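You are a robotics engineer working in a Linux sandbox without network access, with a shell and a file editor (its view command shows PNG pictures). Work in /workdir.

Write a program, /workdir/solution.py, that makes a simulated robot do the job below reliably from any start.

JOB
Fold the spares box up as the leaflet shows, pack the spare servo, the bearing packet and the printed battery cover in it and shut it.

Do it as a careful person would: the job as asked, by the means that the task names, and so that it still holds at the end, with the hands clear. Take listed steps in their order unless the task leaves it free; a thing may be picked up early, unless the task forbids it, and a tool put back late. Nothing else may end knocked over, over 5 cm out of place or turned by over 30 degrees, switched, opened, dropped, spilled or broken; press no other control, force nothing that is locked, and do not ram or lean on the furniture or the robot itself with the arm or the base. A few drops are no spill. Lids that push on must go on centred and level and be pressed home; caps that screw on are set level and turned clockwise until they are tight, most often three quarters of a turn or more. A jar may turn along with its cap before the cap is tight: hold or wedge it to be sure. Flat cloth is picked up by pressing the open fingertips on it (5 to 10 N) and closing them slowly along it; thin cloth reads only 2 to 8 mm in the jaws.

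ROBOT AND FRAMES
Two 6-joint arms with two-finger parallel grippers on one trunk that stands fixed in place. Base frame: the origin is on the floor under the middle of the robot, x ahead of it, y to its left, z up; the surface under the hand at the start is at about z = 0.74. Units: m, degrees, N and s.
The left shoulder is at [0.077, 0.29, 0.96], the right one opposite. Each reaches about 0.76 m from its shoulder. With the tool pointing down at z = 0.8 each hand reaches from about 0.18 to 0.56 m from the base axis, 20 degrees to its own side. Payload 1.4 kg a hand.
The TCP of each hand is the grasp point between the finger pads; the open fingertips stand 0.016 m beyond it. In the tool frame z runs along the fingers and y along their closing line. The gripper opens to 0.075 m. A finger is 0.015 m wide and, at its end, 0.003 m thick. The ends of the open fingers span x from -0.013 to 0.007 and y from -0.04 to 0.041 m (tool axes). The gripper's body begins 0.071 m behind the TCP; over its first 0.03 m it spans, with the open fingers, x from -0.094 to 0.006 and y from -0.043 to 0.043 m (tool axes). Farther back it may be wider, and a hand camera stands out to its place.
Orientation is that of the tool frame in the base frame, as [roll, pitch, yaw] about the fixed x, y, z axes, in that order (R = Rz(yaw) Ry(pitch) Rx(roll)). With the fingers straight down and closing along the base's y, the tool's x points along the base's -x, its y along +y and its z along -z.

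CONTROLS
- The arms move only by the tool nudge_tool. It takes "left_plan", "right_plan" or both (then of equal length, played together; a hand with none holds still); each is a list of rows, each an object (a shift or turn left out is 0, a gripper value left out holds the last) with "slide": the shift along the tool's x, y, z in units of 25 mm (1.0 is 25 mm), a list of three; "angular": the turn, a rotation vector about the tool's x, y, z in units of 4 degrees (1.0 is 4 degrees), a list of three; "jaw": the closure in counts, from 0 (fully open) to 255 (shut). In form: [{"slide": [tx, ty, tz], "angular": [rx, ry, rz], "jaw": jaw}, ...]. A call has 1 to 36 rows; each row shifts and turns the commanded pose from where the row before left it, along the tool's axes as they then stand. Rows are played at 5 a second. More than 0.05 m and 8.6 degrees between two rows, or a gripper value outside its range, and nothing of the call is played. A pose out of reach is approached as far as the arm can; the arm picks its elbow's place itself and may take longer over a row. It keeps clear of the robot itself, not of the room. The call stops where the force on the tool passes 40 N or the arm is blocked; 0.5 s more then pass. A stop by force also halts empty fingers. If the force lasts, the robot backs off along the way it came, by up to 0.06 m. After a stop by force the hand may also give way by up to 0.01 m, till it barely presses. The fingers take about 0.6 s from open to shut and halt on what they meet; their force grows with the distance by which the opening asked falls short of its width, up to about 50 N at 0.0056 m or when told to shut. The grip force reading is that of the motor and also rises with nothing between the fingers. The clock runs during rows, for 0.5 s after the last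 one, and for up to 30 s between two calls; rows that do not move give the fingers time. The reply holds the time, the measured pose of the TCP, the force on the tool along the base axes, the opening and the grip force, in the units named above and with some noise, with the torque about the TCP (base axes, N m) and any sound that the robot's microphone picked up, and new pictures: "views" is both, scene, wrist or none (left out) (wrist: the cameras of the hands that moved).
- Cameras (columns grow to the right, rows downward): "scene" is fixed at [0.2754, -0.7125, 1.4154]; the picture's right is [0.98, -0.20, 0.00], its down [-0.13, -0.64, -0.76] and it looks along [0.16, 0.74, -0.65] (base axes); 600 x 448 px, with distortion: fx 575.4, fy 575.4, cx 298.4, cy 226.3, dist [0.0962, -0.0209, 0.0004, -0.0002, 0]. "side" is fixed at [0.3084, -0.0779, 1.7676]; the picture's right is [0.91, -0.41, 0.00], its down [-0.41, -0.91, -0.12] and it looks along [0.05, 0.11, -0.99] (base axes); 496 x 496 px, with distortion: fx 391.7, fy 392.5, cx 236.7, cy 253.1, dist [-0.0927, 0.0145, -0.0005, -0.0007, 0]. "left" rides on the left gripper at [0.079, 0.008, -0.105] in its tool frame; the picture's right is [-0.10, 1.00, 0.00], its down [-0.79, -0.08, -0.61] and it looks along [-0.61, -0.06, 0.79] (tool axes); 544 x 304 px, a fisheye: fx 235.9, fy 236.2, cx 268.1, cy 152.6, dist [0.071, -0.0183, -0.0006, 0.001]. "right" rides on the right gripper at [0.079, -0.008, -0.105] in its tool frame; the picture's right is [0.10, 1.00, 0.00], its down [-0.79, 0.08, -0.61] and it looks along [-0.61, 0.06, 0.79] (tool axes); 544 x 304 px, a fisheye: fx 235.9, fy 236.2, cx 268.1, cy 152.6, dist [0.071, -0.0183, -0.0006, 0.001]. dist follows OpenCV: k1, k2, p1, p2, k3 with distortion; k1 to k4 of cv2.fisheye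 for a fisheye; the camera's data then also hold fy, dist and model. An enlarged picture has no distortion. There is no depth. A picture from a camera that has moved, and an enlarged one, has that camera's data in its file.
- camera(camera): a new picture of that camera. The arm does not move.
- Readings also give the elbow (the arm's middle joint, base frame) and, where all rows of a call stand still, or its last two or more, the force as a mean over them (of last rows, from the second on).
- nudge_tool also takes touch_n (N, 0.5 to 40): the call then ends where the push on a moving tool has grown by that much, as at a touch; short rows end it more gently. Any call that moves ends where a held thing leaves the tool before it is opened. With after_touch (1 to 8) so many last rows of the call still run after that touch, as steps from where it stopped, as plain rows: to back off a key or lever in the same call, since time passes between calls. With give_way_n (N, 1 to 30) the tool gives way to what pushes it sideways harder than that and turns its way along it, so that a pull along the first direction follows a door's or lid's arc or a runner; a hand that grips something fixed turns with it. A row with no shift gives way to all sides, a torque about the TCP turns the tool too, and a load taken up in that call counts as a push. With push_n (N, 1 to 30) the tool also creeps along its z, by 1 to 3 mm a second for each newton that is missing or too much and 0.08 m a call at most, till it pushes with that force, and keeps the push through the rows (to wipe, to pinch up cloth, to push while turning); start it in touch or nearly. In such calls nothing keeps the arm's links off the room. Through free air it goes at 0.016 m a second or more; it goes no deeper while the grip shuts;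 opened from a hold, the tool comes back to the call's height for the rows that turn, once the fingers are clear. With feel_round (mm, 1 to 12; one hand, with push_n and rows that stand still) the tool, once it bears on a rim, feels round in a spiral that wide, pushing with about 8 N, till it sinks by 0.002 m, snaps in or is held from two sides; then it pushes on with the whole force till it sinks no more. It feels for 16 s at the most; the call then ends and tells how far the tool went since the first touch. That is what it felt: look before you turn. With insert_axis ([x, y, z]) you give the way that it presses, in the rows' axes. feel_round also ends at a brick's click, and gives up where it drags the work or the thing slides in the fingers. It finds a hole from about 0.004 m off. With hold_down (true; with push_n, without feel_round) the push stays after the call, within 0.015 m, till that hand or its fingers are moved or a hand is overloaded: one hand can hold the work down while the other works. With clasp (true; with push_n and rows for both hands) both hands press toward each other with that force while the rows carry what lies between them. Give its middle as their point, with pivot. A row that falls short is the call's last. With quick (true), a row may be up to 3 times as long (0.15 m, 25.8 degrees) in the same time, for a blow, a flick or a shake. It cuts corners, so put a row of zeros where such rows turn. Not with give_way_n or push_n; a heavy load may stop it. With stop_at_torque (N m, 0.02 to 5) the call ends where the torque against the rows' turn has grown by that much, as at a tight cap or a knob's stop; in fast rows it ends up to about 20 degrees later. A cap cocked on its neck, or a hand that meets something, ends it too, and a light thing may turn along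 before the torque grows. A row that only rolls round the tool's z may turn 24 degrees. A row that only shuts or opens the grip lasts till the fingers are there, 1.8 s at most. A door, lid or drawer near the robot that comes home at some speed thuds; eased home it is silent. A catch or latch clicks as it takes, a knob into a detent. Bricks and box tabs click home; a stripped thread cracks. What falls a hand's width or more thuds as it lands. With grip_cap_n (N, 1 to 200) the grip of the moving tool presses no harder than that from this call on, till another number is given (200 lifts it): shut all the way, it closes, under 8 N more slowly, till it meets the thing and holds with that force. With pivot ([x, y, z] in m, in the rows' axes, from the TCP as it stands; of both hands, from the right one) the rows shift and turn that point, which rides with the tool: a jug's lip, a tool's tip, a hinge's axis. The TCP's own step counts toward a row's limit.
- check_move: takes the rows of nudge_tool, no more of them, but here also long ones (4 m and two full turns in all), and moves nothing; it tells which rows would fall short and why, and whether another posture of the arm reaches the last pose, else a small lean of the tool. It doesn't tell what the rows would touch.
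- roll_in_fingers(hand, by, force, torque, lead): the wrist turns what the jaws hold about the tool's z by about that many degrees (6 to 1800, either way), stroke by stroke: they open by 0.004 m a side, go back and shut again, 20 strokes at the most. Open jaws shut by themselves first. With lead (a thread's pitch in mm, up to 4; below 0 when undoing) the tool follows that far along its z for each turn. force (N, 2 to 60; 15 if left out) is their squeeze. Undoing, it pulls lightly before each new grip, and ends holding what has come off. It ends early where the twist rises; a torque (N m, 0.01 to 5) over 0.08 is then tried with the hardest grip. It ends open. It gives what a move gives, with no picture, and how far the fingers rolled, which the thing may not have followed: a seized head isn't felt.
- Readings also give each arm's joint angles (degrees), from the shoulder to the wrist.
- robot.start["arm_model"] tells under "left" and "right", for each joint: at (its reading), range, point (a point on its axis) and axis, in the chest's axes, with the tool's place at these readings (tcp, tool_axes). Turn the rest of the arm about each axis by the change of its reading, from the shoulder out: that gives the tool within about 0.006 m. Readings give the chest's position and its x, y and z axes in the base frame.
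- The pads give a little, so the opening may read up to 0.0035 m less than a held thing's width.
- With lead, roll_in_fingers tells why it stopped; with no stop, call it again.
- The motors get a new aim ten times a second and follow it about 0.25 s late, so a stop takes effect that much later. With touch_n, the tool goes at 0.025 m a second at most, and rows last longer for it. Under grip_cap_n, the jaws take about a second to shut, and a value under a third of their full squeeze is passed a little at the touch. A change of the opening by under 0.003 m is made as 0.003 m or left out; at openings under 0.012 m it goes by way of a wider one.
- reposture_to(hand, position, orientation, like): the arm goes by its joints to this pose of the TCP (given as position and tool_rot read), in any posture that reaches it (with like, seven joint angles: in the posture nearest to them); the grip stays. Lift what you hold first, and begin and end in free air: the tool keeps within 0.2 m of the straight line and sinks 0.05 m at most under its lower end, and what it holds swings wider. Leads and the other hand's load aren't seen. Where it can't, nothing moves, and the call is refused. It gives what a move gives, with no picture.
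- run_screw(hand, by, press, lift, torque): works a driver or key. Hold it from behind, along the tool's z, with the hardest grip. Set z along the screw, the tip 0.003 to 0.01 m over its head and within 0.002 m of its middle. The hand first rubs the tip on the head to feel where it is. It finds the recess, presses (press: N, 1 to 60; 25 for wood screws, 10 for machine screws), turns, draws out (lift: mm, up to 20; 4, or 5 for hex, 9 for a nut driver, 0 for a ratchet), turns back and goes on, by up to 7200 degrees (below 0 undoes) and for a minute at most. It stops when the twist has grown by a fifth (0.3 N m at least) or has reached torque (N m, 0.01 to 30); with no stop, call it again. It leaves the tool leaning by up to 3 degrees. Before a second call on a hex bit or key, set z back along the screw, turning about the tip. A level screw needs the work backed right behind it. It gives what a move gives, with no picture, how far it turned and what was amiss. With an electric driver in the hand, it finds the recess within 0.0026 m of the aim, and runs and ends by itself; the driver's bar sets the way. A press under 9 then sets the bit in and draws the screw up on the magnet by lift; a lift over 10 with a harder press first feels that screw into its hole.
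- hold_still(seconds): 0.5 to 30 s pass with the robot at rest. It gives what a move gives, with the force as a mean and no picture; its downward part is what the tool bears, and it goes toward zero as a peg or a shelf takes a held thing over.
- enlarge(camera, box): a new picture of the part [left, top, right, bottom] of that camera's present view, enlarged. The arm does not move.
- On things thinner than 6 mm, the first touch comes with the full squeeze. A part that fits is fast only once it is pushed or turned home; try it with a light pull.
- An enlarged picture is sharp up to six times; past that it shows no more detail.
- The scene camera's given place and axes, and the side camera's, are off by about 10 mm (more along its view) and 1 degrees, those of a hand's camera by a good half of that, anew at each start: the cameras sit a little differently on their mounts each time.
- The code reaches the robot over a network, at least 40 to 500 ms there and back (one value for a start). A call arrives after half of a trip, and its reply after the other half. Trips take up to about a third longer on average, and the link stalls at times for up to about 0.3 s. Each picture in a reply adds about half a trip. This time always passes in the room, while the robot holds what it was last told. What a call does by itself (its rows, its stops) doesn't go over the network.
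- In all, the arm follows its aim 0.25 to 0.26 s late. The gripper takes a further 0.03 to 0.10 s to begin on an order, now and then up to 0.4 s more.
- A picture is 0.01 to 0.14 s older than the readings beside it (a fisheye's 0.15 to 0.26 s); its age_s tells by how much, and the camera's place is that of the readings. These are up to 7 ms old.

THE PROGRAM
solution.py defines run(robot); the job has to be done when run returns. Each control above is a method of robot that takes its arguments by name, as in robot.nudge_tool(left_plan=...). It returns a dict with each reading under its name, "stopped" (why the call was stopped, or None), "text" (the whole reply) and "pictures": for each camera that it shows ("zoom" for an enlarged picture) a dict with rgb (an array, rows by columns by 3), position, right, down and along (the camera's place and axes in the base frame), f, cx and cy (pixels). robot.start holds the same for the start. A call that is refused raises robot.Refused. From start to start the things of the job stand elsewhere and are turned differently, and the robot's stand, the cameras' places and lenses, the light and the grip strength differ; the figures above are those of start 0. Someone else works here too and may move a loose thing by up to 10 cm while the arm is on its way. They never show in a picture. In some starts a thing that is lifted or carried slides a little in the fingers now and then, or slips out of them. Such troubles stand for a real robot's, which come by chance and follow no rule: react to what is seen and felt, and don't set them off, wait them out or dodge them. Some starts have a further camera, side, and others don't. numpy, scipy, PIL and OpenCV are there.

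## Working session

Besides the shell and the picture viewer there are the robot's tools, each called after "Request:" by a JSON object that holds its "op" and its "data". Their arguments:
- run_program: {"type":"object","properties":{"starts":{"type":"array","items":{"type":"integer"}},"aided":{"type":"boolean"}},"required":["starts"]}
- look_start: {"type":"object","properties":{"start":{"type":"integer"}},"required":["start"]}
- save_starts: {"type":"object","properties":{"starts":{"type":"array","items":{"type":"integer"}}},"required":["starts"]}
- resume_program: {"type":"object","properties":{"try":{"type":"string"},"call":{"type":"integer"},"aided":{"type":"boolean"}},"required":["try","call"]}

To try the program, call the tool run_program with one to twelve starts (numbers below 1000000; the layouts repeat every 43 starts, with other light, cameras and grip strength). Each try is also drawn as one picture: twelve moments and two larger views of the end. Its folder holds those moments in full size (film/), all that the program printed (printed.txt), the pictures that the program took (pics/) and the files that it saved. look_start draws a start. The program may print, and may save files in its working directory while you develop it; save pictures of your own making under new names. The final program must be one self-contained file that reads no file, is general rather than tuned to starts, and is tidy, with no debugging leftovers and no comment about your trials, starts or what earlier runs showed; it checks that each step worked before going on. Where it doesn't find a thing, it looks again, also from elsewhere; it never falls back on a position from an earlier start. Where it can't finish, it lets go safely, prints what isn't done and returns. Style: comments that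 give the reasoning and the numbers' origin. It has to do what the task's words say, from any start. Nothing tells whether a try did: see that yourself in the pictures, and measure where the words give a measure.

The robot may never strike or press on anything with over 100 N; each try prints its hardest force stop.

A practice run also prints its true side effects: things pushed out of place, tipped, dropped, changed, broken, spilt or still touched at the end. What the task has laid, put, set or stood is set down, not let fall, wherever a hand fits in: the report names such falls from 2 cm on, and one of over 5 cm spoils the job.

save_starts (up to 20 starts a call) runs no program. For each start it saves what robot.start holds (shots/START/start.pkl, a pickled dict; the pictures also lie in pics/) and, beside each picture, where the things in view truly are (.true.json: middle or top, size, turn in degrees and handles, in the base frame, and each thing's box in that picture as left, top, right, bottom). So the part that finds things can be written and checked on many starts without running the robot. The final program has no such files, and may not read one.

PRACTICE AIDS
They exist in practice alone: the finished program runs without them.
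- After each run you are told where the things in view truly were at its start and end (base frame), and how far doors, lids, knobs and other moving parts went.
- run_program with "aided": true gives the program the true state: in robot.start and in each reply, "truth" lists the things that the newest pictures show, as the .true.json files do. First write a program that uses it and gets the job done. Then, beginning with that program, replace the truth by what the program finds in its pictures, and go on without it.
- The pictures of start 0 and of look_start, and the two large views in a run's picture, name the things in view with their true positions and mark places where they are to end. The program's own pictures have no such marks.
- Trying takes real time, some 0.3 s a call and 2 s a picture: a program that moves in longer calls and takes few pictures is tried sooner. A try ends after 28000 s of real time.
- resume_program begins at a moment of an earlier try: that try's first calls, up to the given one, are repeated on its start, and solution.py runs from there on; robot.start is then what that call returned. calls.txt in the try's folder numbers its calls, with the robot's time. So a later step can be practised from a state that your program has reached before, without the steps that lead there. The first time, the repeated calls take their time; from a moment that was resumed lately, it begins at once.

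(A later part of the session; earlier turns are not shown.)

```bash
cd /workdir && cat src/a_base.py src/b_vision.py
```

```text
import re

import cv2
import numpy as np
from scipy.optimize import least_squares
from scipy.spatial.transform import Rotation


# ------------------------------------------------------------------ geometry
# Lengths are in mm and angles in degrees; a pose is a 4 x 4 matrix.

def vec(*a):
    return np.array(a[0] if len(a) == 1 else a, float)


def rot(v):
    """Rotation matrix of a rotation vector."""
    return cv2.Rodrigues(np.radians(vec(v)))[0]


def rotvec(R):
    return Rotation.from_matrix(R).as_rotvec(degrees=True)


def Rx(a):
    return rot([a, 0, 0])


def Ry(a):
    return rot([0, a, 0])


def Rz(a):
    return rot([0, 0, a])


def pose(R=np.eye(3), p=(0, 0, 0)):
    M = np.eye(4)
    M[:3, :3], M[:3, 3] = R, p
    return M


def inv(M):
    return pose(M[:3, :3].T, -M[:3, :3].T @ M[:3, 3])


def apply(M, points):
    return np.asarray(points, float) @ M[:3, :3].T + M[:3, 3]


def about(point, R):
    """The turn R about a point."""
    return pose(R, vec(point) - R @ vec(point))


def twist(x):
    return pose(rot(x[3:6]), x[:3])


def gap(a, b):
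    """Shift and turn, in the outer frame, that lead from pose a to pose b."""
    return np.r_[b[:3, 3] - a[:3, 3], rotvec(b[:3, :3] @ a[:3, :3].T)]


def on_table(x, y, yaw):
    return pose(Rz(yaw), (x, y, TABLE))


def yaw_of(M):
    return np.degrees(np.arctan2(M[1, 0], M[0, 0]))


TABLE = 740.0
DOWN = np.diag([-1.0, 1.0, -1.0])        # fingers down, closing along y
MIRROR = np.diag([1.0, -1.0, 1.0, 1.0])  # makes a left-hand pose of a right-hand one
TIP = pose(p=(0, 0, 16))                 # the fingers' ends, seen from the TCP
OPEN = 75.0


class Failed(Exception):
    """A step could not be done."""


# ---------------------------------------------------------------------- arms

class Arm:
    """One arm. Its poses are those of the point midway between the fingers' ends."""

    JOINTS = [0, 1, 3, 4, 5, 6]          # the model's third joint is a dummy
    # How far each joint trails its command in the direction it last moved (its friction
    # over its stiffness); found by comparing commanded with measured joint angles.
    TRAIL = vec(0.24, 0.94, 0.57, 0.62, 0.48, 0.41)
    # The joints' stiffness in N mm per radian: the slope of their torque over their lag.
    STIFFNESS = vec(80, 80, 80, 10, 10, 10) * 1e3
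    wrench = np.zeros(6)                 # force (N) and torque (N mm) that the hand is to exert

    def __init__(self, name, start):
        self.name = name
        self.side = 1 if name == 'left' else -1
        model, chest = start['arm_model'][name], vec(start['chest position'])
        self.q0 = vec(model['at'])[self.JOINTS]
        self.range = vec(model['range'])[self.JOINTS]
        self.points = (vec(model['point'])[self.JOINTS] + chest) * 1e3
        self.axes = vec(model['axis'])[self.JOINTS]
        self.axes /= np.linalg.norm(self.axes, axis=1)[:, None]
        axes = Rotation.from_matrix(vec(model['tool_axes']).T).as_matrix()
        self.home = pose(axes, (vec(model['tcp']) + chest) * 1e3) @ TIP
        self.offset = np.zeros(6)        # true joint angles minus the readings
        self.mount = np.eye(4)           # true camera pose in its nominal frame
        self.read(start)
        self.resync()

    def forward(self, q):
        """Pose and Jacobian (per degree) at the joint angles q."""
        M, points, axes = np.eye(4), [], []
        for point, axis, angle in zip(self.points, self.axes, q - self.q0):
            points.append(apply(M, point))
            axes.append(M[:3, :3] @ axis)
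            M = M @ about(point, rot(axis * angle))
        M = M @ self.home
        return M, np.vstack([np.radians(np.cross(axes, M[:3, 3] - points)).T, vec(axes).T])

    def solve(self, target, q, margin=2.0):
        """Joint angles near q for a pose, a margin inside their range, and the miss in mm."""
        weight = vec(1, 1, 1, 2, 2, 2)
        low = self.range[:, 0] + self.offset + margin
        high = self.range[:, 1] + self.offset - margin
        for _ in range(30):
            M, J = self.forward(q)
            e, J = gap(M, target) * weight, J * weight[:, None]
            if np.linalg.norm(e) < 0.05:
                break
            pull = J.T @ e
            J = J * ~((q <= low) & (pull < 0) | (q >= high) & (pull > 0))
            dq = np.linalg.solve(J.T @ J + 0.01 * np.eye(6), J.T @ e)
            if np.abs(dq).max() < 0.002:
                break
            q = np.clip(q + dq * min(1, 20 / np.abs(dq).max()), low, high)
        return q, np.linalg.norm(e)

    def read(self, reply):
        n = self.name
        R = Rotation.from_euler('xyz', reply[n + '_tool_rot'], degrees=True).as_matrix()
        self.reading = pose(R, vec(reply[n + '_position']) * 1e3) @ TIP
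        self.q = vec(reply[n + '_joint angles'])[self.JOINTS]
        self.width = reply[n + '_gripper_width'] * 1e3
        self.grip = reply[n + '_finger_force']
        self.force = vec(reply[n + '_wrist_force'])

    def corrected(self, q, reading, offset):
        return self.forward(q + offset)[0] @ inv(self.forward(q)[0]) @ reading

    @property
    def now(self):
        """Where the fingertips truly are."""
        return self.corrected(self.q, self.reading, self.offset)

    @property
    def command(self):
        return self.sent, self.aim, self.aim_q, self.lead, self.wrench

    @command.setter
    def command(self, state):
        self.sent, self.aim, self.aim_q, self.lead, self.wrench = state

    def resync(self):
        """After a stop the robot takes the measured pose for its command."""
        self.sent = self.reading
        self.aim, self.aim_q, self.lead = self.now, self.q + self.offset, np.zeros(6)
        self.wrench = np.zeros(6)

    def spring(self, q, wrench):
        """How far the joints' commands must lie beyond q for the hand to exert a wrench."""
        J = self.forward(q)[1]
        return np.degrees((np.degrees(J[:3].T) @ wrench[:3] + J[3:].T @ wrench[3:]) / self.STIFFNESS)

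    def row(self, target, wrench):
        """The row that brings the fingertips to a pose and has them exert a wrench there."""
        q, _ = self.solve(target, self.aim_q)
        self.lead = np.clip(self.lead + 2 * (q - self.aim_q), -self.TRAIL, self.TRAIL)
        self.wrench = wrench
        command = self.forward(q - self.offset + self.lead + self.spring(q, wrench))[0]
        step = TIP @ inv(self.sent) @ command @ inv(TIP)
        # A row may go 50 mm and 8.6 degrees; what is left over goes into the next one.
        x = gap(np.eye(4), step)
        x /= max(1, np.linalg.norm(x[:3]) / 49, np.linalg.norm(x[3:]) / 8.5)
        self.aim, self.aim_q, self.sent = target, q, self.sent @ inv(TIP) @ twist(x) @ TIP
        return {'slide': (x[:3] / 25).round(5).tolist(), 'angular': (x[3:] / 4).round(5).tolist()}


class Way:
    """A waypoint: a pose (None stays), an opening (None stays), and a force that the point
    `finger` mm along the closing line is to exert. All are reached by degrees."""

    def __init__(self, pose=None, width=None, force=(0, 0, 0), finger=0.0):
        self.pose, self.width = pose, width
        self.wrench = np.r_[force, np.cross(pose[:3, 1] * finger, force) if finger else (0, 0, 0)]


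class Body:
    """Both arms, moved through lists of fingertip poses."""

    def __init__(self, robot):
        self.robot = robot
        self.left, self.right = Arm('left', robot.start), Arm('right', robot.start)
        self.arms = (self.left, self.right)
        self.reply = robot.start

    def call(self, control, **arguments):
        self.reply = getattr(self.robot, control)(**arguments)
        for arm in self.arms:
            if arm.name + '_position' in self.reply:
                arm.read(self.reply)
        return self.reply

    def move(self, paths, step=20.0, turn=6.0, rest=0, **options):
        """Plays {arm: [pose or Way, ...]}, at most step mm, turn degrees and 4 N a row.

        Returns False where the robot stopped early."""
        paths = {arm: [w if isinstance(w, Way) else Way(w) for w in path] for arm, path in paths.items()}
        rows = {arm: [] for arm in paths}
        opening = {arm: arm.width for arm in paths}
        for ways in zip(*paths.values()):
            legs = [(arm, way, arm.aim, gap(arm.aim, arm.aim if way.pose is None else way.pose), arm.wrench)
                    for arm, way in zip(paths, ways)]
            count = max(max(np.linalg.norm(d[:3]) / step, np.linalg.norm(d[3:]) / turn,
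                            np.linalg.norm((way.wrench - wrench)[:3]) / 4) for _, way, _, d, wrench in legs)
            count = max(1, int(np.ceil(count - 1e-6)))
            for arm, way, first, d, wrench in legs:
                for t in np.arange(1, count + 1) / count:
                    row = arm.row(pose(rot(d[3:] * t) @ first[:3, :3], first[:3, 3] + d[:3] * t),
                                  wrench + (way.wrench - wrench) * t)
                    if way.width is not None:
                        asked = opening[arm] + (way.width - opening[arm]) * t
                        row['jaw'] = int(round(255 * np.clip(1 - asked / OPEN, 0, 1)))
                    rows[arm].append((row, arm.command))
                if way.width is not None:
                    opening[arm] = way.width
        for arm in paths:
            rows[arm] += [(arm.row(arm.aim, arm.wrench), arm.command) for _ in range(rest)]
        for first in range(0, len(rows[arm]), 36):
            plans = {arm.name + '_plan': [row for row, _ in rows[arm][first:first + 36]] for arm in paths}
            reply = self.call('nudge_tool', **plans, **options)
            short = dict(re.findall(r'(left|right) hand out of reach\D*(\d+)', reply['text']))
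            if reply['stopped'] or short:
                for arm in self.arms:
                    if reply['stopped'] or arm.name in short:
                        arm.resync()
                    elif arm in paths:   # a row that falls short is the last for both hands
                        arm.command = rows[arm][first + min(map(int, short.values())) - 1][1]
                return False
        return True

# ------------------------------------------------------------- the box's shape
# Box frame: origin on the table under the middle of the base, u towards the lid, v to the
# left, z up. The outlines were measured in rectified pictures of the flat blank.

CARD = 1.6


def both_halves(half):
    return half + [(u, -v) for u, v in half[::-1]]


def list_panels():
    """name: (parent, a point of the crease, its axis, outline); parents come first."""
    panels = {
        'base': (None, None, None, both_halves([(-62, 86), (62, 86)])),
        'front': ('base', (-62, 0), (0, 1, 0), both_halves([(-116, 87), (-62, 87)])),
        'top': ('front', (-116, 0), (0, 1, 0), both_halves([(-121, 83.7), (-116, 83.7)])),
        'inner': ('top', (-121, 0), (0, 1, 0), both_halves(
            [(-173.5, 30), (-175.3, 32), (-175.3, 63), (-173.5, 65), (-173.5, 81), (-121, 83.7)])),
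        'back': ('base', (62, 0), (0, -1, 0), both_halves([(62, 86), (116, 86)])),
        'lid': ('back', (116, 0), (0, -1, 0), both_halves([(116, 82.7), (232.5, 82.7)])),
        'flap': ('lid', (232.5, 0), (0, -1, 0), both_halves([(232.5, 78), (279, 66.5)])),
    }
    ear = [(59.7, 88), (59.7, 138.5), (99.5, 138.5), (119, 128.5), (119, 88)]
    wing = [(121, 82.4), (122.5, 93), (128, 102), (138, 111), (152, 120), (172, 129.5),
            (209.5, 129.5), (227, 82.4)]
    for name, s in (('left', 1), ('right', -1)):
        side = [(-59.7, 86 * s), (-59.7, 140 * s), (59.7, 140 * s), (59.7, 86 * s)]
        panels[name + ' side'] = ('base', (0, 86 * s), (s, 0, 0), side)
        for end, e in (('front', -1), ('back', 1)):
            panels[f'{name} {end} ear'] = (name + ' side', (59.7 * e, 0), (0, -e, 0),
                                           [(u * e, v * s) for u, v in ear])
        panels[name + ' wing'] = ('lid', (0, 82.4 * s), (s, 0, 0), [(u, v * s) for u, v in wing])
    return panels


PANELS = list_panels()


def fold(angles):
    """Each panel's pose in the box frame, given the creases' angles (flat if left out)."""
    poses = {'base': np.eye(4)}
    for name, (parent, point, axis, _) in PANELS.items():
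        if parent:
            poses[name] = poses[parent] @ about((*point, CARD / 2), rot(vec(axis) * angles.get(name, 0)))
    return poses


def inside(outline, points):
    """Which of the points (..., 2) lie within an outline."""
    x, y = points[..., 0], points[..., 1]
    odd = np.zeros(x.shape, bool)
    for (x0, y0), (x1, y1) in zip(outline, outline[1:] + outline[:1]):
        if y0 != y1:
            odd ^= ((y0 > y) != (y1 > y)) & (x < x0 + (y - y0) * (x1 - x0) / (y1 - y0))
    return odd


def list_rims(spacing=5.0):
    """Points along all panels' rims: their panel's number, flat place and outward normal."""
    owner, points, normals = [], [], []
    for k, (_, _, _, outline) in enumerate(PANELS.values()):
        for a, b in zip(vec(outline), np.roll(vec(outline), -1, 0)):
            length = np.linalg.norm(b - a)
            if length < 9:
                continue
            normal = vec(a[1] - b[1], b[0] - a[0]) / length
            if inside(outline, (a + b) / 2 + normal):
                normal = -normal
            for t in np.linspace(3, length - 3, int(length / spacing)) / length:
                owner.append(k)
                points.append((*(a + t * (b - a)), CARD / 2))
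                normals.append((*normal, 0))
    return np.array(owner), vec(points), vec(normals)


RIM_OWNER, RIM_POINT, RIM_NORMAL = list_rims()


def covered(panel_poses, rays):
    """Which rays (..., 3) from a camera meet the card; the poses are in the camera's frame."""
    hit = np.zeros(rays.shape[:-1], bool)
    for name, M in panel_poses.items():
        eye, d = inv(M)[:3, 3], rays @ M[:3, :3]
        t = (CARD / 2 - eye[2]) / np.where(np.abs(d[..., 2]) < 1e-9, 1e-9, d[..., 2])
        hit |= (t > 0) & inside(PANELS[name][3], eye[:2] + t[..., None] * d[..., :2])
    return hit


# ------------------------------------------------------------------ pictures

def hand_solids(width):
    """Corners of the two fingers and of the gripper's body, in the fingertip frame. A finger
    is a triangular plate, straight on the camera's side, that thickens towards its root."""
    fingers = [vec([(x, s * (width / 2 + y), -z) for z, thick in ((0, 3), (27, 7), (70, 25), (87, 25))
                    for x in (6, -6 - 0.9 * z) for y in (0, thick)]) for s in (1, -1)]
    body = vec([(x, y, z) for x in (6, -94) for y in (-47, -20, 20, 47) for z in (-83, -110)])
    return [*fingers, body]


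class Picture:
    """A picture with its lens and pose, and per pixel: warmth, greenness, brightness, R - B."""

    def __init__(self, data, arm=None):
        self.rgb, self.arm = data['rgb'], arm
        self.focal = vec(data['f'], data.get('fy', data['f']))
        self.centre = vec(data['cx'], data['cy'])
        self.dist, self.fisheye = data.get('dist'), data.get('model') == 'fisheye'
        axes = Rotation.from_matrix(vec(data['right'], data['down'], data['along']).T).as_matrix()
        self.pose = pose(axes, vec(data['position']) * 1e3)
        self.hand = np.zeros(self.rgb.shape[:2], np.float32)
        if arm:
            self.q, self.reading = arm.q, arm.reading
            self.nominal = inv(arm.reading) @ self.pose
            self.pose = self.pose_with(arm.offset, arm.mount)
            self.hand = self.own_hand(arm.width)
        r, g, b = np.moveaxis(self.rgb.astype(np.float32), 2, 0)
        total = r + g + b + 20
        self.colour = np.dstack([(r - b) / total, (2 * g - r - b) / total, total / 3, r - b])

    def pose_with(self, offset, mount):
        return self.arm.corrected(self.q, self.reading, offset) @ self.nominal @ mount

    def own_hand(self, width):
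        """The pixels that the camera's own gripper covers, with 5 pixels to spare."""
        mask = np.zeros(self.rgb.shape[:2], np.uint8)
        for solid in hand_solids(width)[:3]:
            pixels = self.pixels(apply(inv(self.nominal @ self.arm.mount), solid))
            cv2.fillConvexPoly(mask, cv2.convexHull(pixels.round().astype(np.int32)), 1)
        return cv2.dilate(mask, np.ones((11, 11))).astype(np.float32)

    def bend(self, a):
        """The lens's radial law, of the angle (fisheye) or its tangent."""
        d, a2 = self.dist, np.minimum(a * a, 2.2)
        if d is None:
            return a
        if self.fisheye:
            return a * (1 + a2 * (d[0] + a2 * (d[1] + a2 * (d[2] + a2 * d[3]))))
        return a * (1 + a2 * (d[0] + a2 * (d[1] + a2 * d[4])))

    def pixels(self, X):
        """Pixels of points given in the camera's frame."""
        r = np.maximum(np.hypot(X[..., 0], X[..., 1]), 1e-9)
        a = np.arctan2(r, X[..., 2]) if self.fisheye else r / np.maximum(X[..., 2], 1e-3)
        return X[..., :2] * (self.bend(a) / r)[..., None] * self.focal + self.centre

    def rays(self, pixels):
        """Unit rays, in the camera's frame, through pixels."""
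        xy = (pixels - self.centre) / self.focal
        r = np.maximum(np.linalg.norm(xy, axis=-1), 1e-9)
        a = r
        for _ in range(5):
            a = a * r / self.bend(a)
        a = a if self.fisheye else np.arctan(a)
        return np.concatenate([xy * (np.sin(a) / r)[..., None], np.cos(a)[..., None]], -1)

    def at(self, pixels, image=None):
        """The colour figures at an (n, m, 2) array of pixels; zero outside the picture."""
        p = np.clip(pixels, -9, 9999).astype(np.float32)
        return cv2.remap(self.colour if image is None else image, p[..., 0], p[..., 1], cv2.INTER_LINEAR)

    def seen(self, points):
        """The colour figures at an (n, m, 3) array of points of the room."""
        return self.at(self.pixels(apply(inv(self.pose), points)))

    def hsv(self, points):
        """Hue (degrees), saturation and value (0 to 1) at such an array; 0 where it is hidden."""
        pixels = self.pixels(apply(inv(self.pose), points))
        rgb = self.at(pixels, self.rgb) * (self.at(pixels, 1 - self.hand) > 0.99)[..., None]
        return np.moveaxis(cv2.cvtColor(rgb.astype(np.float32) / 255, cv2.COLOR_RGB2HSV), 2, 0)


def cardness(colour, card):
    """0 to 1: how much a colour is like the card's (warmth, greenness)."""
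    off = ((colour[..., 0] - card[0]) / 0.06) ** 4 + ((colour[..., 1] - card[1]) / 0.06) ** 4
    return np.exp(-0.5 * off) * np.clip((colour[..., 2] - 30) / 20, 0, 1)


def rims_in_camera(box, angles):
    """The rim points on the faces that a camera sees, their normals, and the panels' poses."""
    poses = {name: box @ M for name, M in fold(angles).items()}
    M = vec(list(poses.values()))[RIM_OWNER]
    X = np.einsum('nij,nj->ni', M[:, :3, :3], RIM_POINT) + M[:, :3, 3]
    face = M[:, :3, 2] * -np.sign(np.sum(M[:, :3, 2] * X, 1))[:, None]
    return X + face * CARD / 2, np.einsum('nij,nj->ni', M[:, :3, :3], RIM_NORMAL), face, poses


def card_colour(picture, box, angles):
    """The card's colour in this picture: the median of the tan pixels just inside its rims."""
    X, out, _, _ = rims_in_camera(box, angles)
    c = picture.at(picture.pixels(np.stack([X - 10 * out, X - 25 * out]))).reshape(-1, 4)
    c = c[(c[:, 2] > 55) & (c[:, 0] > 0.05) & (c[:, 0] < 0.3) & (np.abs(c[:, 1]) < 0.08)]
    return np.median(c[:, :2], 0) if len(c) > 20 else vec(0.15, 0.01)


def find_edges(picture, box, angles, card, reach):
    """Looks across the box's expected outline, reach pixels each way, for the step from card
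    to grey. Returns the rim points' numbers, the pixels found and the normals there."""
    X, out, face, poses = rims_in_camera(box, angles)
    p = picture.pixels(X)
    along = picture.pixels(X + np.cross(face, out)) - p
    n = along[:, ::-1] * (-1, 1) / (np.linalg.norm(along, axis=1)[:, None] + 1e-9)
    n *= np.sign(np.sum((picture.pixels(X + out) - p) * n, 1))[:, None]
    beyond = picture.rays(p[:, None] + n[:, None] * vec(3, 6)[:, None])
    k = np.nonzero((X[:, 2] > 20) & ~covered(poses, beyond).any(1))[0]
    if not len(k):
        return k, p[k], n[k]
    s = np.arange(-reach - 4, reach + 4.1, 0.5)
    colour = picture.at(p[k, None] + s[:, None] * n[k, None])
    middle = np.arange(8, len(s) - 8)

    def mean(a, first, last):
        return np.mean([a[:, middle + i] for i in range(first, last)], 0)

    like = cardness(colour, card)
    warmth = mean(colour[..., 0], 4, 9)
    # Fingers (dark) and the items (coloured) hide the card: their rims are not its edges.
    grey = (mean(colour[..., 2], 4, 9) > 0.5 * mean(colour[..., 2], -7, -2)) \
        & (warmth < card[0] - 0.07) & (warmth > -0.2)
    slope = mean(colour[..., 3], -2, 0) - mean(colour[..., 3], 1, 3)
    score = slope * grey * (mean(like, -7, -2) - mean(like, 3, 8) > 0.55)
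    score *= 1 - 0.3 * np.abs(s[middle]) / reach
    near = np.clip(score.argmax(1)[:, None] + np.arange(-3, 4), 0, len(middle) - 1)
    weight = np.take_along_axis(slope, near, 1)
    weight = np.maximum(weight - 0.4 * weight.max(1)[:, None], 0) + 1e-6
    shift = np.sum(weight * s[middle][near], 1) / weight.sum(1)
    found = score.max(1) > 3
    return k[found], (p[k] + shift[:, None] * n[k])[found], n[k][found]


def edge_misses(picture, box, angles, edges):
    k, found, n = edges
    return np.sum((picture.pixels(rims_in_camera(box, angles)[0][k]) - found) * n, 1)


def camera_from_blank(picture, box):
    """Where the camera truly was, judged by the flat blank's outline alone; None if unclear."""
    first = inv(picture.pose) @ match_blank([picture], box, 60, 10)[0]
    card, x = card_colour(picture, first, {}), np.zeros(6)
    for reach in (30, 16, 8, 4, 3):
        edges = find_edges(picture, twist(x) @ first, {}, card, reach)
        if len(edges[0]) < 60:
            return None
        x = least_squares(lambda x: np.r_[edge_misses(picture, twist(x) @ first, {}, edges),
                                          x / vec(60, 60, 60, 15, 15, 15)],
                          x, loss='cauchy', f_scale=max(reach / 6, 0.5)).x
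    misses = np.abs(edge_misses(picture, twist(x) @ first, {}, edges))
    return box @ inv(twist(x) @ first) if np.percentile(misses, 75) < 0.6 else None


# The open fingers' outermost corners as the hand's camera sees them, in the fingertip frame.
CORNERS = vec((5.9, -39.8, 0), (5.9, 39.8, 0))


def find_fingertips(pictures):
    """Pixels of the two black fingertips, in the median of several pictures of one hand."""
    grey = np.median([p.colour[..., 2] for p in pictures], 0)
    found = []
    for u, v in pictures[0].pixels(apply(inv(pictures[0].nominal), CORNERS)).astype(int):
        window = cv2.resize(grey[v - 32:v + 44, u - 32:u + 32], None, fx=4, fy=4,
                            interpolation=cv2.INTER_CUBIC)
        dark = window < (np.percentile(window, 5) + np.median(window[:32])) / 2
        labels = cv2.connectedComponents(dark.astype(np.uint8))[1]
        finger = labels == np.bincount(labels[-1], dark[-1]).argmax()
        top = np.argmax(finger.sum(1) >= 6)
        column = np.nonzero(finger[top + 8:top + 16])[1].mean()
        found.append((column / 4 - 0.4 + u - 32, top / 4 - 0.5 + v - 32))
    return vec(found)


def calibrate(pictures, box):
    """Fits each arm's joint offsets and camera mount, and the blank's place, to pictures of
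    the flat blank. Returns the blank's pose and the share of the pictures that agree."""
    arms = list(dict.fromkeys(p.arm for p in pictures))
    own = {arm: [p for p in pictures if p.arm is arm] for arm in arms}
    tips = {arm: find_fingertips(own[arm]) for arm in arms}
    views = [(p, camera_from_blank(p, box)) for p in pictures]
    views = [(p, inv(box) @ camera) for p, camera in views if camera is not None]

    def parts(x):
        return ({arm: (x[12 * i:12 * i + 6], twist(x[12 * i + 6:12 * i + 12]))
                 for i, arm in enumerate(arms)}, box @ twist([x[-3], x[-2], 0, 0, 0, x[-1]]))

    def view_misses(x):
        errors, blank = parts(x)
        to_tip = {arm: inv(own[arm][0].nominal @ errors[arm][1]) for arm in arms}
        # The arms repeat a pose to about 1.2 mm and 0.25 degrees.
        return vec([gap(p.pose_with(*errors[p.arm]) @ to_tip[p.arm], blank @ camera @ to_tip[p.arm])
                    for p, camera in views]) / vec(1.2, 1.2, 1.2, 0.25, 0.25, 0.25)

    def misses(x):
        errors, _ = parts(x)
        fingers = [own[arm][0].pixels(apply(inv(own[arm][0].nominal @ errors[arm][1]), CORNERS))
                   - tips[arm] for arm in arms]
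        # Expected sizes, from the task's figures: joints 2.5 degrees, mount 6 mm and 0.5 degrees.
        prior = x[:-3] / np.tile([2.5] * 6 + [6] * 3 + [0.5] * 3, len(arms))
        return np.r_[view_misses(x).ravel(), np.ravel(fingers) / 0.5, prior, x[-3:] / 100]

    if any(sum(p.arm is arm for p, _ in views) < 3 for arm in arms):
        return box, 0.0
    x = least_squares(misses, np.zeros(12 * len(arms) + 3), loss='soft_l1').x
    errors, blank = parts(x)
    for arm in arms:
        arm.offset, arm.mount = errors[arm]
    for p in pictures:
        p.pose = p.pose_with(*errors[p.arm])
    return blank, np.sum(np.abs(view_misses(x)).max(1) < 4) / len(pictures)


def track(pictures, box, angles, doubts, slip=10.0):
    """Fits the box's place on the table (off by about slip mm) and the creases named in doubts
    (off by about so many degrees) to the outline in the pictures.

    Returns the pose, all angles, each fitted angle's spread and the number of edge points."""
    names = list(doubts)
    spread = np.r_[slip, slip, slip / 2, [doubts[n] for n in names],
                   np.tile([1.2] * 3 + [0.25] * 3, len(pictures))]

    def state(x):
        x = x * spread
        placed = box @ twist([x[0], x[1], 0, 0, 0, x[2]])
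        cameras = x[3 + len(names):].reshape(-1, 6)
        folded = {**angles, **{n: angles.get(n, 0) + a for n, a in zip(names, x[3:])}}
        return placed, folded, [twist(c) @ inv(p.pose) @ placed for p, c in zip(pictures, cameras)]

    def misses(x):
        _, folded, views = state(x)
        return np.concatenate([edge_misses(p, v, folded, e) for p, v, e in zip(pictures, views, edges)])

    x = np.zeros(len(spread))
    cards = [card_colour(p, v, angles) for p, v in zip(pictures, state(x)[2])]
    for reach in (24, 12, 6, 3):
        _, folded, views = state(x)
        edges = [find_edges(p, v, folded, c, reach) for p, v, c in zip(pictures, views, cards)]
        for _ in range(3):
            # Gauss-Newton with Cauchy weights; neighbouring edge points err alike, hence 1 px.
            r = misses(x)
            J = np.stack([(misses(x + 0.01 * d) - r) / 0.01 for d in np.eye(len(x))], 1)
            w = 1 / (1 + (r / max(reach / 5, 0.7)) ** 2) / max(reach / 5, 1) ** 2
            information = J.T @ (J * w[:, None]) + np.eye(len(x))
            x = x - np.linalg.solve(information, J.T @ (w * r) + x)
    placed, folded, _ = state(x)
    sigma = np.sqrt(np.diag(np.linalg.inv(information))) * spread
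    return placed, folded, dict(zip(names, sigma[3:])), int(np.sum(np.abs(misses(x)) < 1.5))
```

```bash
cd /workdir && cat src/b2_table.py src/z_dev.py
```

```text
# -------------------------------------------------------- what lies on the table

class Grid:
    """Square cells over a part of the table; rows run along x and columns along y."""

    def __init__(self, centre, half, cell):
        self.cell, self.origin = cell, vec(centre) - half
        self.shape = tuple((2 * np.broadcast_to(half, 2) / cell).astype(int) + 1)
        self.points = np.moveaxis(np.indices(self.shape), 0, 2) * cell + self.origin

    def room(self, height):
        return np.dstack([self.points, np.full(self.shape, TABLE + height)])

    def draw(self, outlines):
        """The cells within any of the convex outlines."""
        mask = np.zeros(self.shape, np.uint8)
        for outline in outlines:
            cells = (vec(outline)[:, :2] - self.origin)[:, ::-1] / self.cell
            cv2.fillConvexPoly(mask, cv2.convexHull((cells * 16).round().astype(np.int32)), 1, shift=4)
        return mask > 0

    def grow(self, mask, by):
        return cv2.distanceTransform((~mask).astype(np.uint8), cv2.DIST_L2, 5) * self.cell <= by

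    def match(self, evidence, template):
        """The best score of a template that is centred on its own origin, and where that is."""
        scores = cv2.matchTemplate(evidence.astype(np.float32), template.astype(np.float32), cv2.TM_CCORR)
        i = np.unravel_index(scores.argmax(), scores.shape)
        return scores[i] / np.abs(template).sum(), self.origin + (i + vec(template.shape) // 2) * self.cell


def oblong(length, width, u=0, v=0):
    return [(u + a * length / 2, v + b * width / 2) for a, b in ((1, 1), (1, -1), (-1, -1), (-1, 1))]


def laid(M, outline, height=0):
    return apply(M, [(*p, height) for p in outline])


def blank_outlines(box):
    return [laid(box, panel[3]) for panel in PANELS.values()]


def match_blank(pictures, near, reach, turn):
    """The flat blank's pose, within reach mm and turn degrees of `near`, and a score up to 1."""
    grid, own = Grid(near[:2, 3], 310 + reach, 4), Grid((0, 0), 308, 4)
    evidence = np.zeros(grid.shape)
    for picture in pictures:
        warmth, green, bright, _ = np.moveaxis(picture.seen(grid.room(CARD)), 2, 0)
        known = (bright > 70) & (np.abs(green) < 0.08) & (np.abs(warmth - 0.07) < 0.2)
        if known.sum() > 500:
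            # Only tan card and grey table are left; the light's cast shifts both alike.
            middle = np.mean(np.percentile(warmth[known], (10, 95)))
            evidence += np.clip((warmth - middle) / 0.04, -1, 1) * known
    found = []
    for yaw in yaw_of(near) + np.arange(-turn, turn + 1, 2):
        card = own.grow(own.draw(blank_outlines(pose(Rz(yaw)))), 0)
        rim = card & own.grow(~card, 30)
        score, place = grid.match(np.clip(evidence, -1, 1), rim * 1.0 - (own.grow(card, 24) & ~card))
        found.append((score, *place, yaw))
    score, *place = max(found)
    return on_table(*place), score


class Item:
    """A thing to pack: a coloured block whose length lies along its own x."""

    def __init__(self, name, size, hues, saturation, label=None, tabs=None):
        self.name, self.size, self.hues, self.saturation = name, size, hues, saturation
        self.label, self.tabs = label, tabs
        self.pose = None

    def outlines(self, M):
        return [laid(M, outline) for outline in (oblong(*self.size[:2]), self.tabs) if outline]

    def evidence(self, picture, grid):
        """+1 where the cells have the item's colour, -1 where not, 0 where they are hidden."""
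        hue, saturation, value = picture.hsv(grid.room(self.size[2]))
        own = ((hue - self.hues[0]) % 360 < self.hues[1] - self.hues[0]) \
            & (saturation > self.saturation) & (value > 0.14)
        if not self.label:               # close over print and slots
            own = ~grid.grow(~grid.grow(own, 6), 6)
        return np.where(own, 1.0, -1.0 * (value > 0.14))

    def template(self, yaw, eye, grid):
        """How it looks in the plane of its top, from a camera at `eye` beside and above it."""
        M, height = pose(Rz(yaw)), self.size[2]

        def sunk(points, depth):
            return points + (eye - points) * depth / (eye[2] - height + depth)

        top = laid(M, oblong(*self.size[:2]))
        shape = grid.draw([np.r_[top, sunk(top, height)]]
                          + ([np.r_[sunk(laid(M, self.tabs), 2), sunk(laid(M, self.tabs), height - 2)]]
                             if self.tabs else []))
        label = grid.draw([laid(M, self.label)] if self.label else [])
        return 2.0 * (shape & ~label) - grid.grow(shape, 7)

    def match(self, picture, near, reach):
        """The best score (1 is perfect) and pose within reach mm of a point."""
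        eye = picture.pose[:3, 3] - (*near, TABLE)
        best = (-1, near, 0)
        for cell, yaws in ((2, np.arange(0, 360 if self.label else 180, 10)), (0.8, np.arange(-6, 7, 1.5))):
            grid, own = Grid(best[1], 64 + reach, cell), Grid((0, 0), 64, cell)
            evidence = self.evidence(picture, grid)
            best = max(((*grid.match(evidence, self.template(yaw, eye, own)), yaw) for yaw in best[2] + yaws),
                       key=lambda found: found[0])
            reach = 4
        return best[0], on_table(*best[1], best[2])

    def search(self, picture, grid):
        """Scores and poses of all patches of about its colour and size."""
        own = grid.grow(self.evidence(picture, grid) > 0, 3).astype(np.uint8)
        _, _, stats, centres = cv2.connectedComponentsWithStats(own)
        share = stats[:, cv2.CC_STAT_AREA] * grid.cell ** 2 / np.prod(self.size[:2])
        return [self.match(picture, grid.origin + centre[::-1] * grid.cell, 16)
                for centre in centres[(share > 0.5) & (share < 3.5)]]


def list_items():
    """Sizes and colours as measured in the hand cameras' pictures."""
    return (Item('battery cover', (72, 44, 18), (-15, 11), 0.5),
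            Item('servo', (41, 36, 20), (200, 245), 0.4, oblong(35, 19, 0, -4.5), oblong(54, 3, 0, 7.5)),
            Item('bearing packet', (56, 38, 18), (14, 30), 0.53))


BENCH = Grid((440, 0), vec(300, 480), 3)     # all of the table that the hands can reach


def locate(item, pictures, grid=BENCH, allowed=None):
    """Gives an item the pose that fits best in any picture; False if none fits well."""
    found = []
    for picture in pictures:
        for score, M in item.search(picture, grid):
            if score > 0.55 and (allowed is None or allowed(M)):
                # Among good fits the nearest camera's is the most exact.
                found.append((score - np.linalg.norm(picture.pose[:3, 3] - M[:3, 3]) / 2000, M, score))
    if found:
        _, item.pose, item.score = max(found, key=lambda f: f[0])
    return bool(found)


def free_table(pictures, box, items):
    """The cells of bare table around the flat blank, counting it and the items as bare.

    The table is plain grey: any edge or colour belongs to a thing or to the table's rim."""
    card = BENCH.grow(BENCH.draw(blank_outlines(box)), 9)
    busy, weights = np.zeros(BENCH.shape), np.zeros(BENCH.shape)
    ours = card.copy()
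    for picture in pictures:
        eye = picture.pose[:3, 3]
        _, saturation, value = picture.hsv(BENCH.room(0))
        shapes = [np.r_[foot, eye + (foot - eye) * (eye[2] - TABLE) / (eye[2] - TABLE - 20)]
                  for item in items for foot in item.outlines(item.pose)]
        known = ~BENCH.grow(value < 0.06, 9) & ~card & ~BENCH.grow(BENCH.draw(shapes), 18)
        steep = np.hypot(*np.gradient(cv2.GaussianBlur(np.log(value + 0.05), (0, 0), 0.7)))
        weight = known * (np.linalg.norm(BENCH.room(0) - eye, axis=2) / 300) ** -5
        busy += weight * np.maximum(steep / 0.045, saturation / 0.27)
        weights += weight
    for item in items:
        ours |= BENCH.grow(BENCH.draw(item.outlines(item.pose)), 30)
    busy = np.where(weights > 0, busy / np.maximum(weights, 1e-9) > 1, ~ours)
    # Gaps under 24 mm are closed, so that the inside of a tray does not count as table.
    labels = cv2.connectedComponents((~BENCH.grow(busy, 12)).astype(np.uint8), connectivity=4)[1]
    return BENCH.grow(labels == np.bincount(labels[card]).argmax(), 10), busy

# ---- dev harness
import builtins, pickle, time, traceback
np.set_printoptions(precision=1, suppress=True, linewidth=200)
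_log=open('log.txt','a')
def print(*a,**k): builtins.print(*a,**k,file=_log); _log.flush()
SHORT={'left side':'Ls','right side':'Rs','left front ear':'Lfe','right front ear':'Rfe','left back ear':'Lbe','right back ear':'Rbe','front wall':'fr','wall top':'top','inner wall':'in','back wall':'bk','lid':'lid','left lid wing':'Lw','right lid wing':'Rw','lid flap':'fl'}
NAME={'front wall':'front','wall top':'top','inner wall':'inner','back wall':'back','left lid wing':'left wing','right lid wing':'right wing','lid flap':'flap'}
_row=Arm.row
def _checked(self,target,wrench):
    q,miss=self.solve(target,self.aim_q); w=self.__dict__.setdefault('worst',[0,180])
    w[0]=max(w[0],miss); w[1]=min(w[1],q[2]); return _row(self,target,wrench)
Arm.row=_checked
SHOTS=[]; JOB=[]
_pinit=Picture.__init__
def _rec(self,data,arm=None):
    _pinit(self,data,arm)
    if arm and JOB:
        j=JOB[0]; SHOTS.append(dict(data=data,arm=arm.name,q=arm.q,reading=arm.reading,width=arm.width,call=j.calls,tag=j.__dict__.get('tag'),truth=dict(j.truth),fresh=set(j.fresh),box=j.box,angles=dict(j.angles),X=j.X))
Picture.__init__=_rec
class Dev(Job):
    calls=0; X=np.eye(4); quiet=()
    def call(self,control,**k):
        r=super().call(control,**k); self.calls+=1; self.absorb(r)
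        for a in self.arms:
            w=a.__dict__.pop('worst',None)
            if w and (w[0]>1.5 or w[1]<36): print(f'   REACH {self.calls} {a.name} miss {w[0]:.0f} elbow {w[1]:.0f} q{a.q.round()}')
        ex=[l for l in r.get('text','').split('\n') if not l.startswith(('t:','left_','right_','chest','left joints','right joints','stops so far','stopped'))]
        if (ex and control not in('enlarge','camera')) or r.get('stopped'): print('   NOTE',self.calls,r.get('stopped'),ex)
        return r
    def absorb(self,r):
        if 'truth' in r:
            self.fresh=set()
            for t in r['truth'] or []: self.truth[t['name']]=t; self.fresh.add(t['name'])
    def true_box(self):
        t=self.truth['spares box']; yaw=t['yaw']+90
        s=self.truth.get('spares box right side') or self.truth.get('spares box left side')
        for n,sg in (('right',-1),('left',1)):
            if f'spares box {n} side' in self.fresh:
                a=vec(self.truth[f'spares box {n} side']['axis'])*sg; y2=np.degrees(np.arctan2(a[1],a[0])); yaw=(yaw+y2)/2 if abs(yaw-y2)<2 else yaw; break
        return self.X@on_table(t['centre'][0]*1e3,t['centre'][1]*1e3,yaw)
    def true_angles(self):
        return {NAME.get(n[11:],n[11:]):t['now'] for n,t in self.truth.items() if n.startswith('spares box ') and 'now' in t}
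    def cheat(self): self.box=self.true_box(); self.angles=self.true_angles()
    def note(self,tag,*arms):
        s=f'{self.calls:3d} {tag:10s}'
        self.tag=tag
        if 'spares box' in self.truth and self.box is not None:
            B=self.true_box(); t=self.truth['spares box']
            s+=' '+' '.join(f"{SHORT[n[11:]]}{'' if n in self.fresh else '?'}={t['now']:.0f}" for n,t in sorted(self.truth.items()) if n[11:] in SHORT and n.startswith('spares') and abs(t['now'])>0.5 and not (self.quiet and SHORT[n[11:]] in self.quiet and abs(t['now']-90)<3))
            s+=f" | dbox{gap(self.box,B)[[0,1,5]]} z{t['centre'][2]*1e3-741:.0f} t{t['tilt']}"
        else: B=self.box
        for a in arms:
            M=inv(B)@a.now
            s+=f" | {a.name[0].upper()}{M[:3,3]} lag{gap(a.now,a.aim).round(0)} w{a.width:.0f} g{a.grip:.0f} F{a.force.round(0)}"
        print(s)
    def snap(self,where=(0,0,30),half=110,cam='scene'):
        c=Picture(self.cams[cam]); u,v=c.pixels(apply(inv(c.pose),apply(self.box,where))); H,W=c.rgb.shape[:2]; hv=half*H/W
        u=np.clip(u,half,W-half); v=np.clip(v,hv,H-hv)
        self.call('enlarge',camera=cam,box=[int(u-half),int(v-hv),int(u+half),int(v+hv)])
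    def save(self,tag):
        d={k:v for k,v in self.__dict__.items() if k not in('robot','left','right','arms','reply')}
        pickle.dump((d,self.left.__dict__,self.right.__dict__),open(f'ck_{tag}.pkl','wb'))
        print(f'== checkpoint {tag} call {self.calls} t={self.reply.get("t")}')
def begin(robot,ck=None):
    if ck is None:
        j=Dev(robot); j.truth={}; j.fresh=set(); j.absorb(robot.start); j.cams=dict(robot.start['pictures']); JOB.append(j); return j
    d,l,r=pickle.load(open(ck,'rb')); j=Dev.__new__(Dev); j.__dict__.update(d); j.robot=robot; j.reply=robot.start
    j.left,j.right=Arm.__new__(Arm),Arm.__new__(Arm); j.left.__dict__.update(l); j.right.__dict__.update(r); j.arms=(j.left,j.right)
    j.absorb(robot.start); JOB.append(j)
    for c in ('left','right','side','scene'):
        if c in j.cams: j.call('camera',camera=c)
    j.calls=d['calls']+len(j.cams); j.note('resumed')
    return j
def true_pack(j):
    L,R=j.arms
    for name,arm,W,v,turn,lean in (('printed battery cover',R,44,-47,0,10),('spare servo',L,41,48,0,-10),('bearing packet',L,56,0,-90,0)):
        t=j.truth[name]; yaw=t['yaw']+(90 if name[0]=='p' else 0)+turn; M=j.X@on_table(t['centre'][0]*1e3,t['centre'][1]*1e3,yaw)
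        x,y=M[:2,3]; base=np.degrees(np.arctan2(y-290*arm.side,x-77)); yaw=(yaw_of(M)-base+90)%180-90+base
        Rg=Rz(yaw)@DOWN
        j.move({arm:[Way(pose(Rg,(x,y,TABLE+110)),OPEN)]},step=30,turn=7,rest=3)
        j.move({arm:[pose(Rg,(x,y,TABLE+40))]},step=20,rest=3)
        j.move({arm:[pose(Rg,(x,y,TABLE+5))]},step=8,rest=1)
        j.move({arm:[Way(width=0)]},rest=5,grip_cap_n=15); j.note('grip',arm)
        j.move({arm:[pose(Rg,(x,y,TABLE+80))]},step=15); j.note('lift',arm)
        Rp=Rx(-lean)@Rz(turn)@DOWN
        def over(z,w=None): return Way(j.box@pose(Rp,(3,v+(z-5)*np.tan(np.radians(lean))*(z<80),z)),w)
        j.move({arm:[over(82)]},step=20,rest=1)
        j.move({arm:[over(55),over(20)]},step=10)
        j.move({arm:[over(6+abs(lean)*0.4)]},step=4,rest=1); j.note('down',arm)
        w=arm.width+7
        j.move({arm:[Way(width=w)]},rest=3); j.note('open',arm)
        j.move({arm:[over(60),over(100)]},step=12); j.park(arm)
        t=j.truth[name]; print('   placed',inv(j.true_box())@j.X@np.r_[vec(t['centre'])*1e3,1],t['yaw']-j.truth['spares box']['yaw'],t['tilt'])
def run(robot):
    try: experiment(robot)
    except Exception: print(traceback.format_exc())
    if SHOTS: pickle.dump((SHOTS,[a.__dict__ for a in JOB[0].arms]),open('dump.pkl','wb'))
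```

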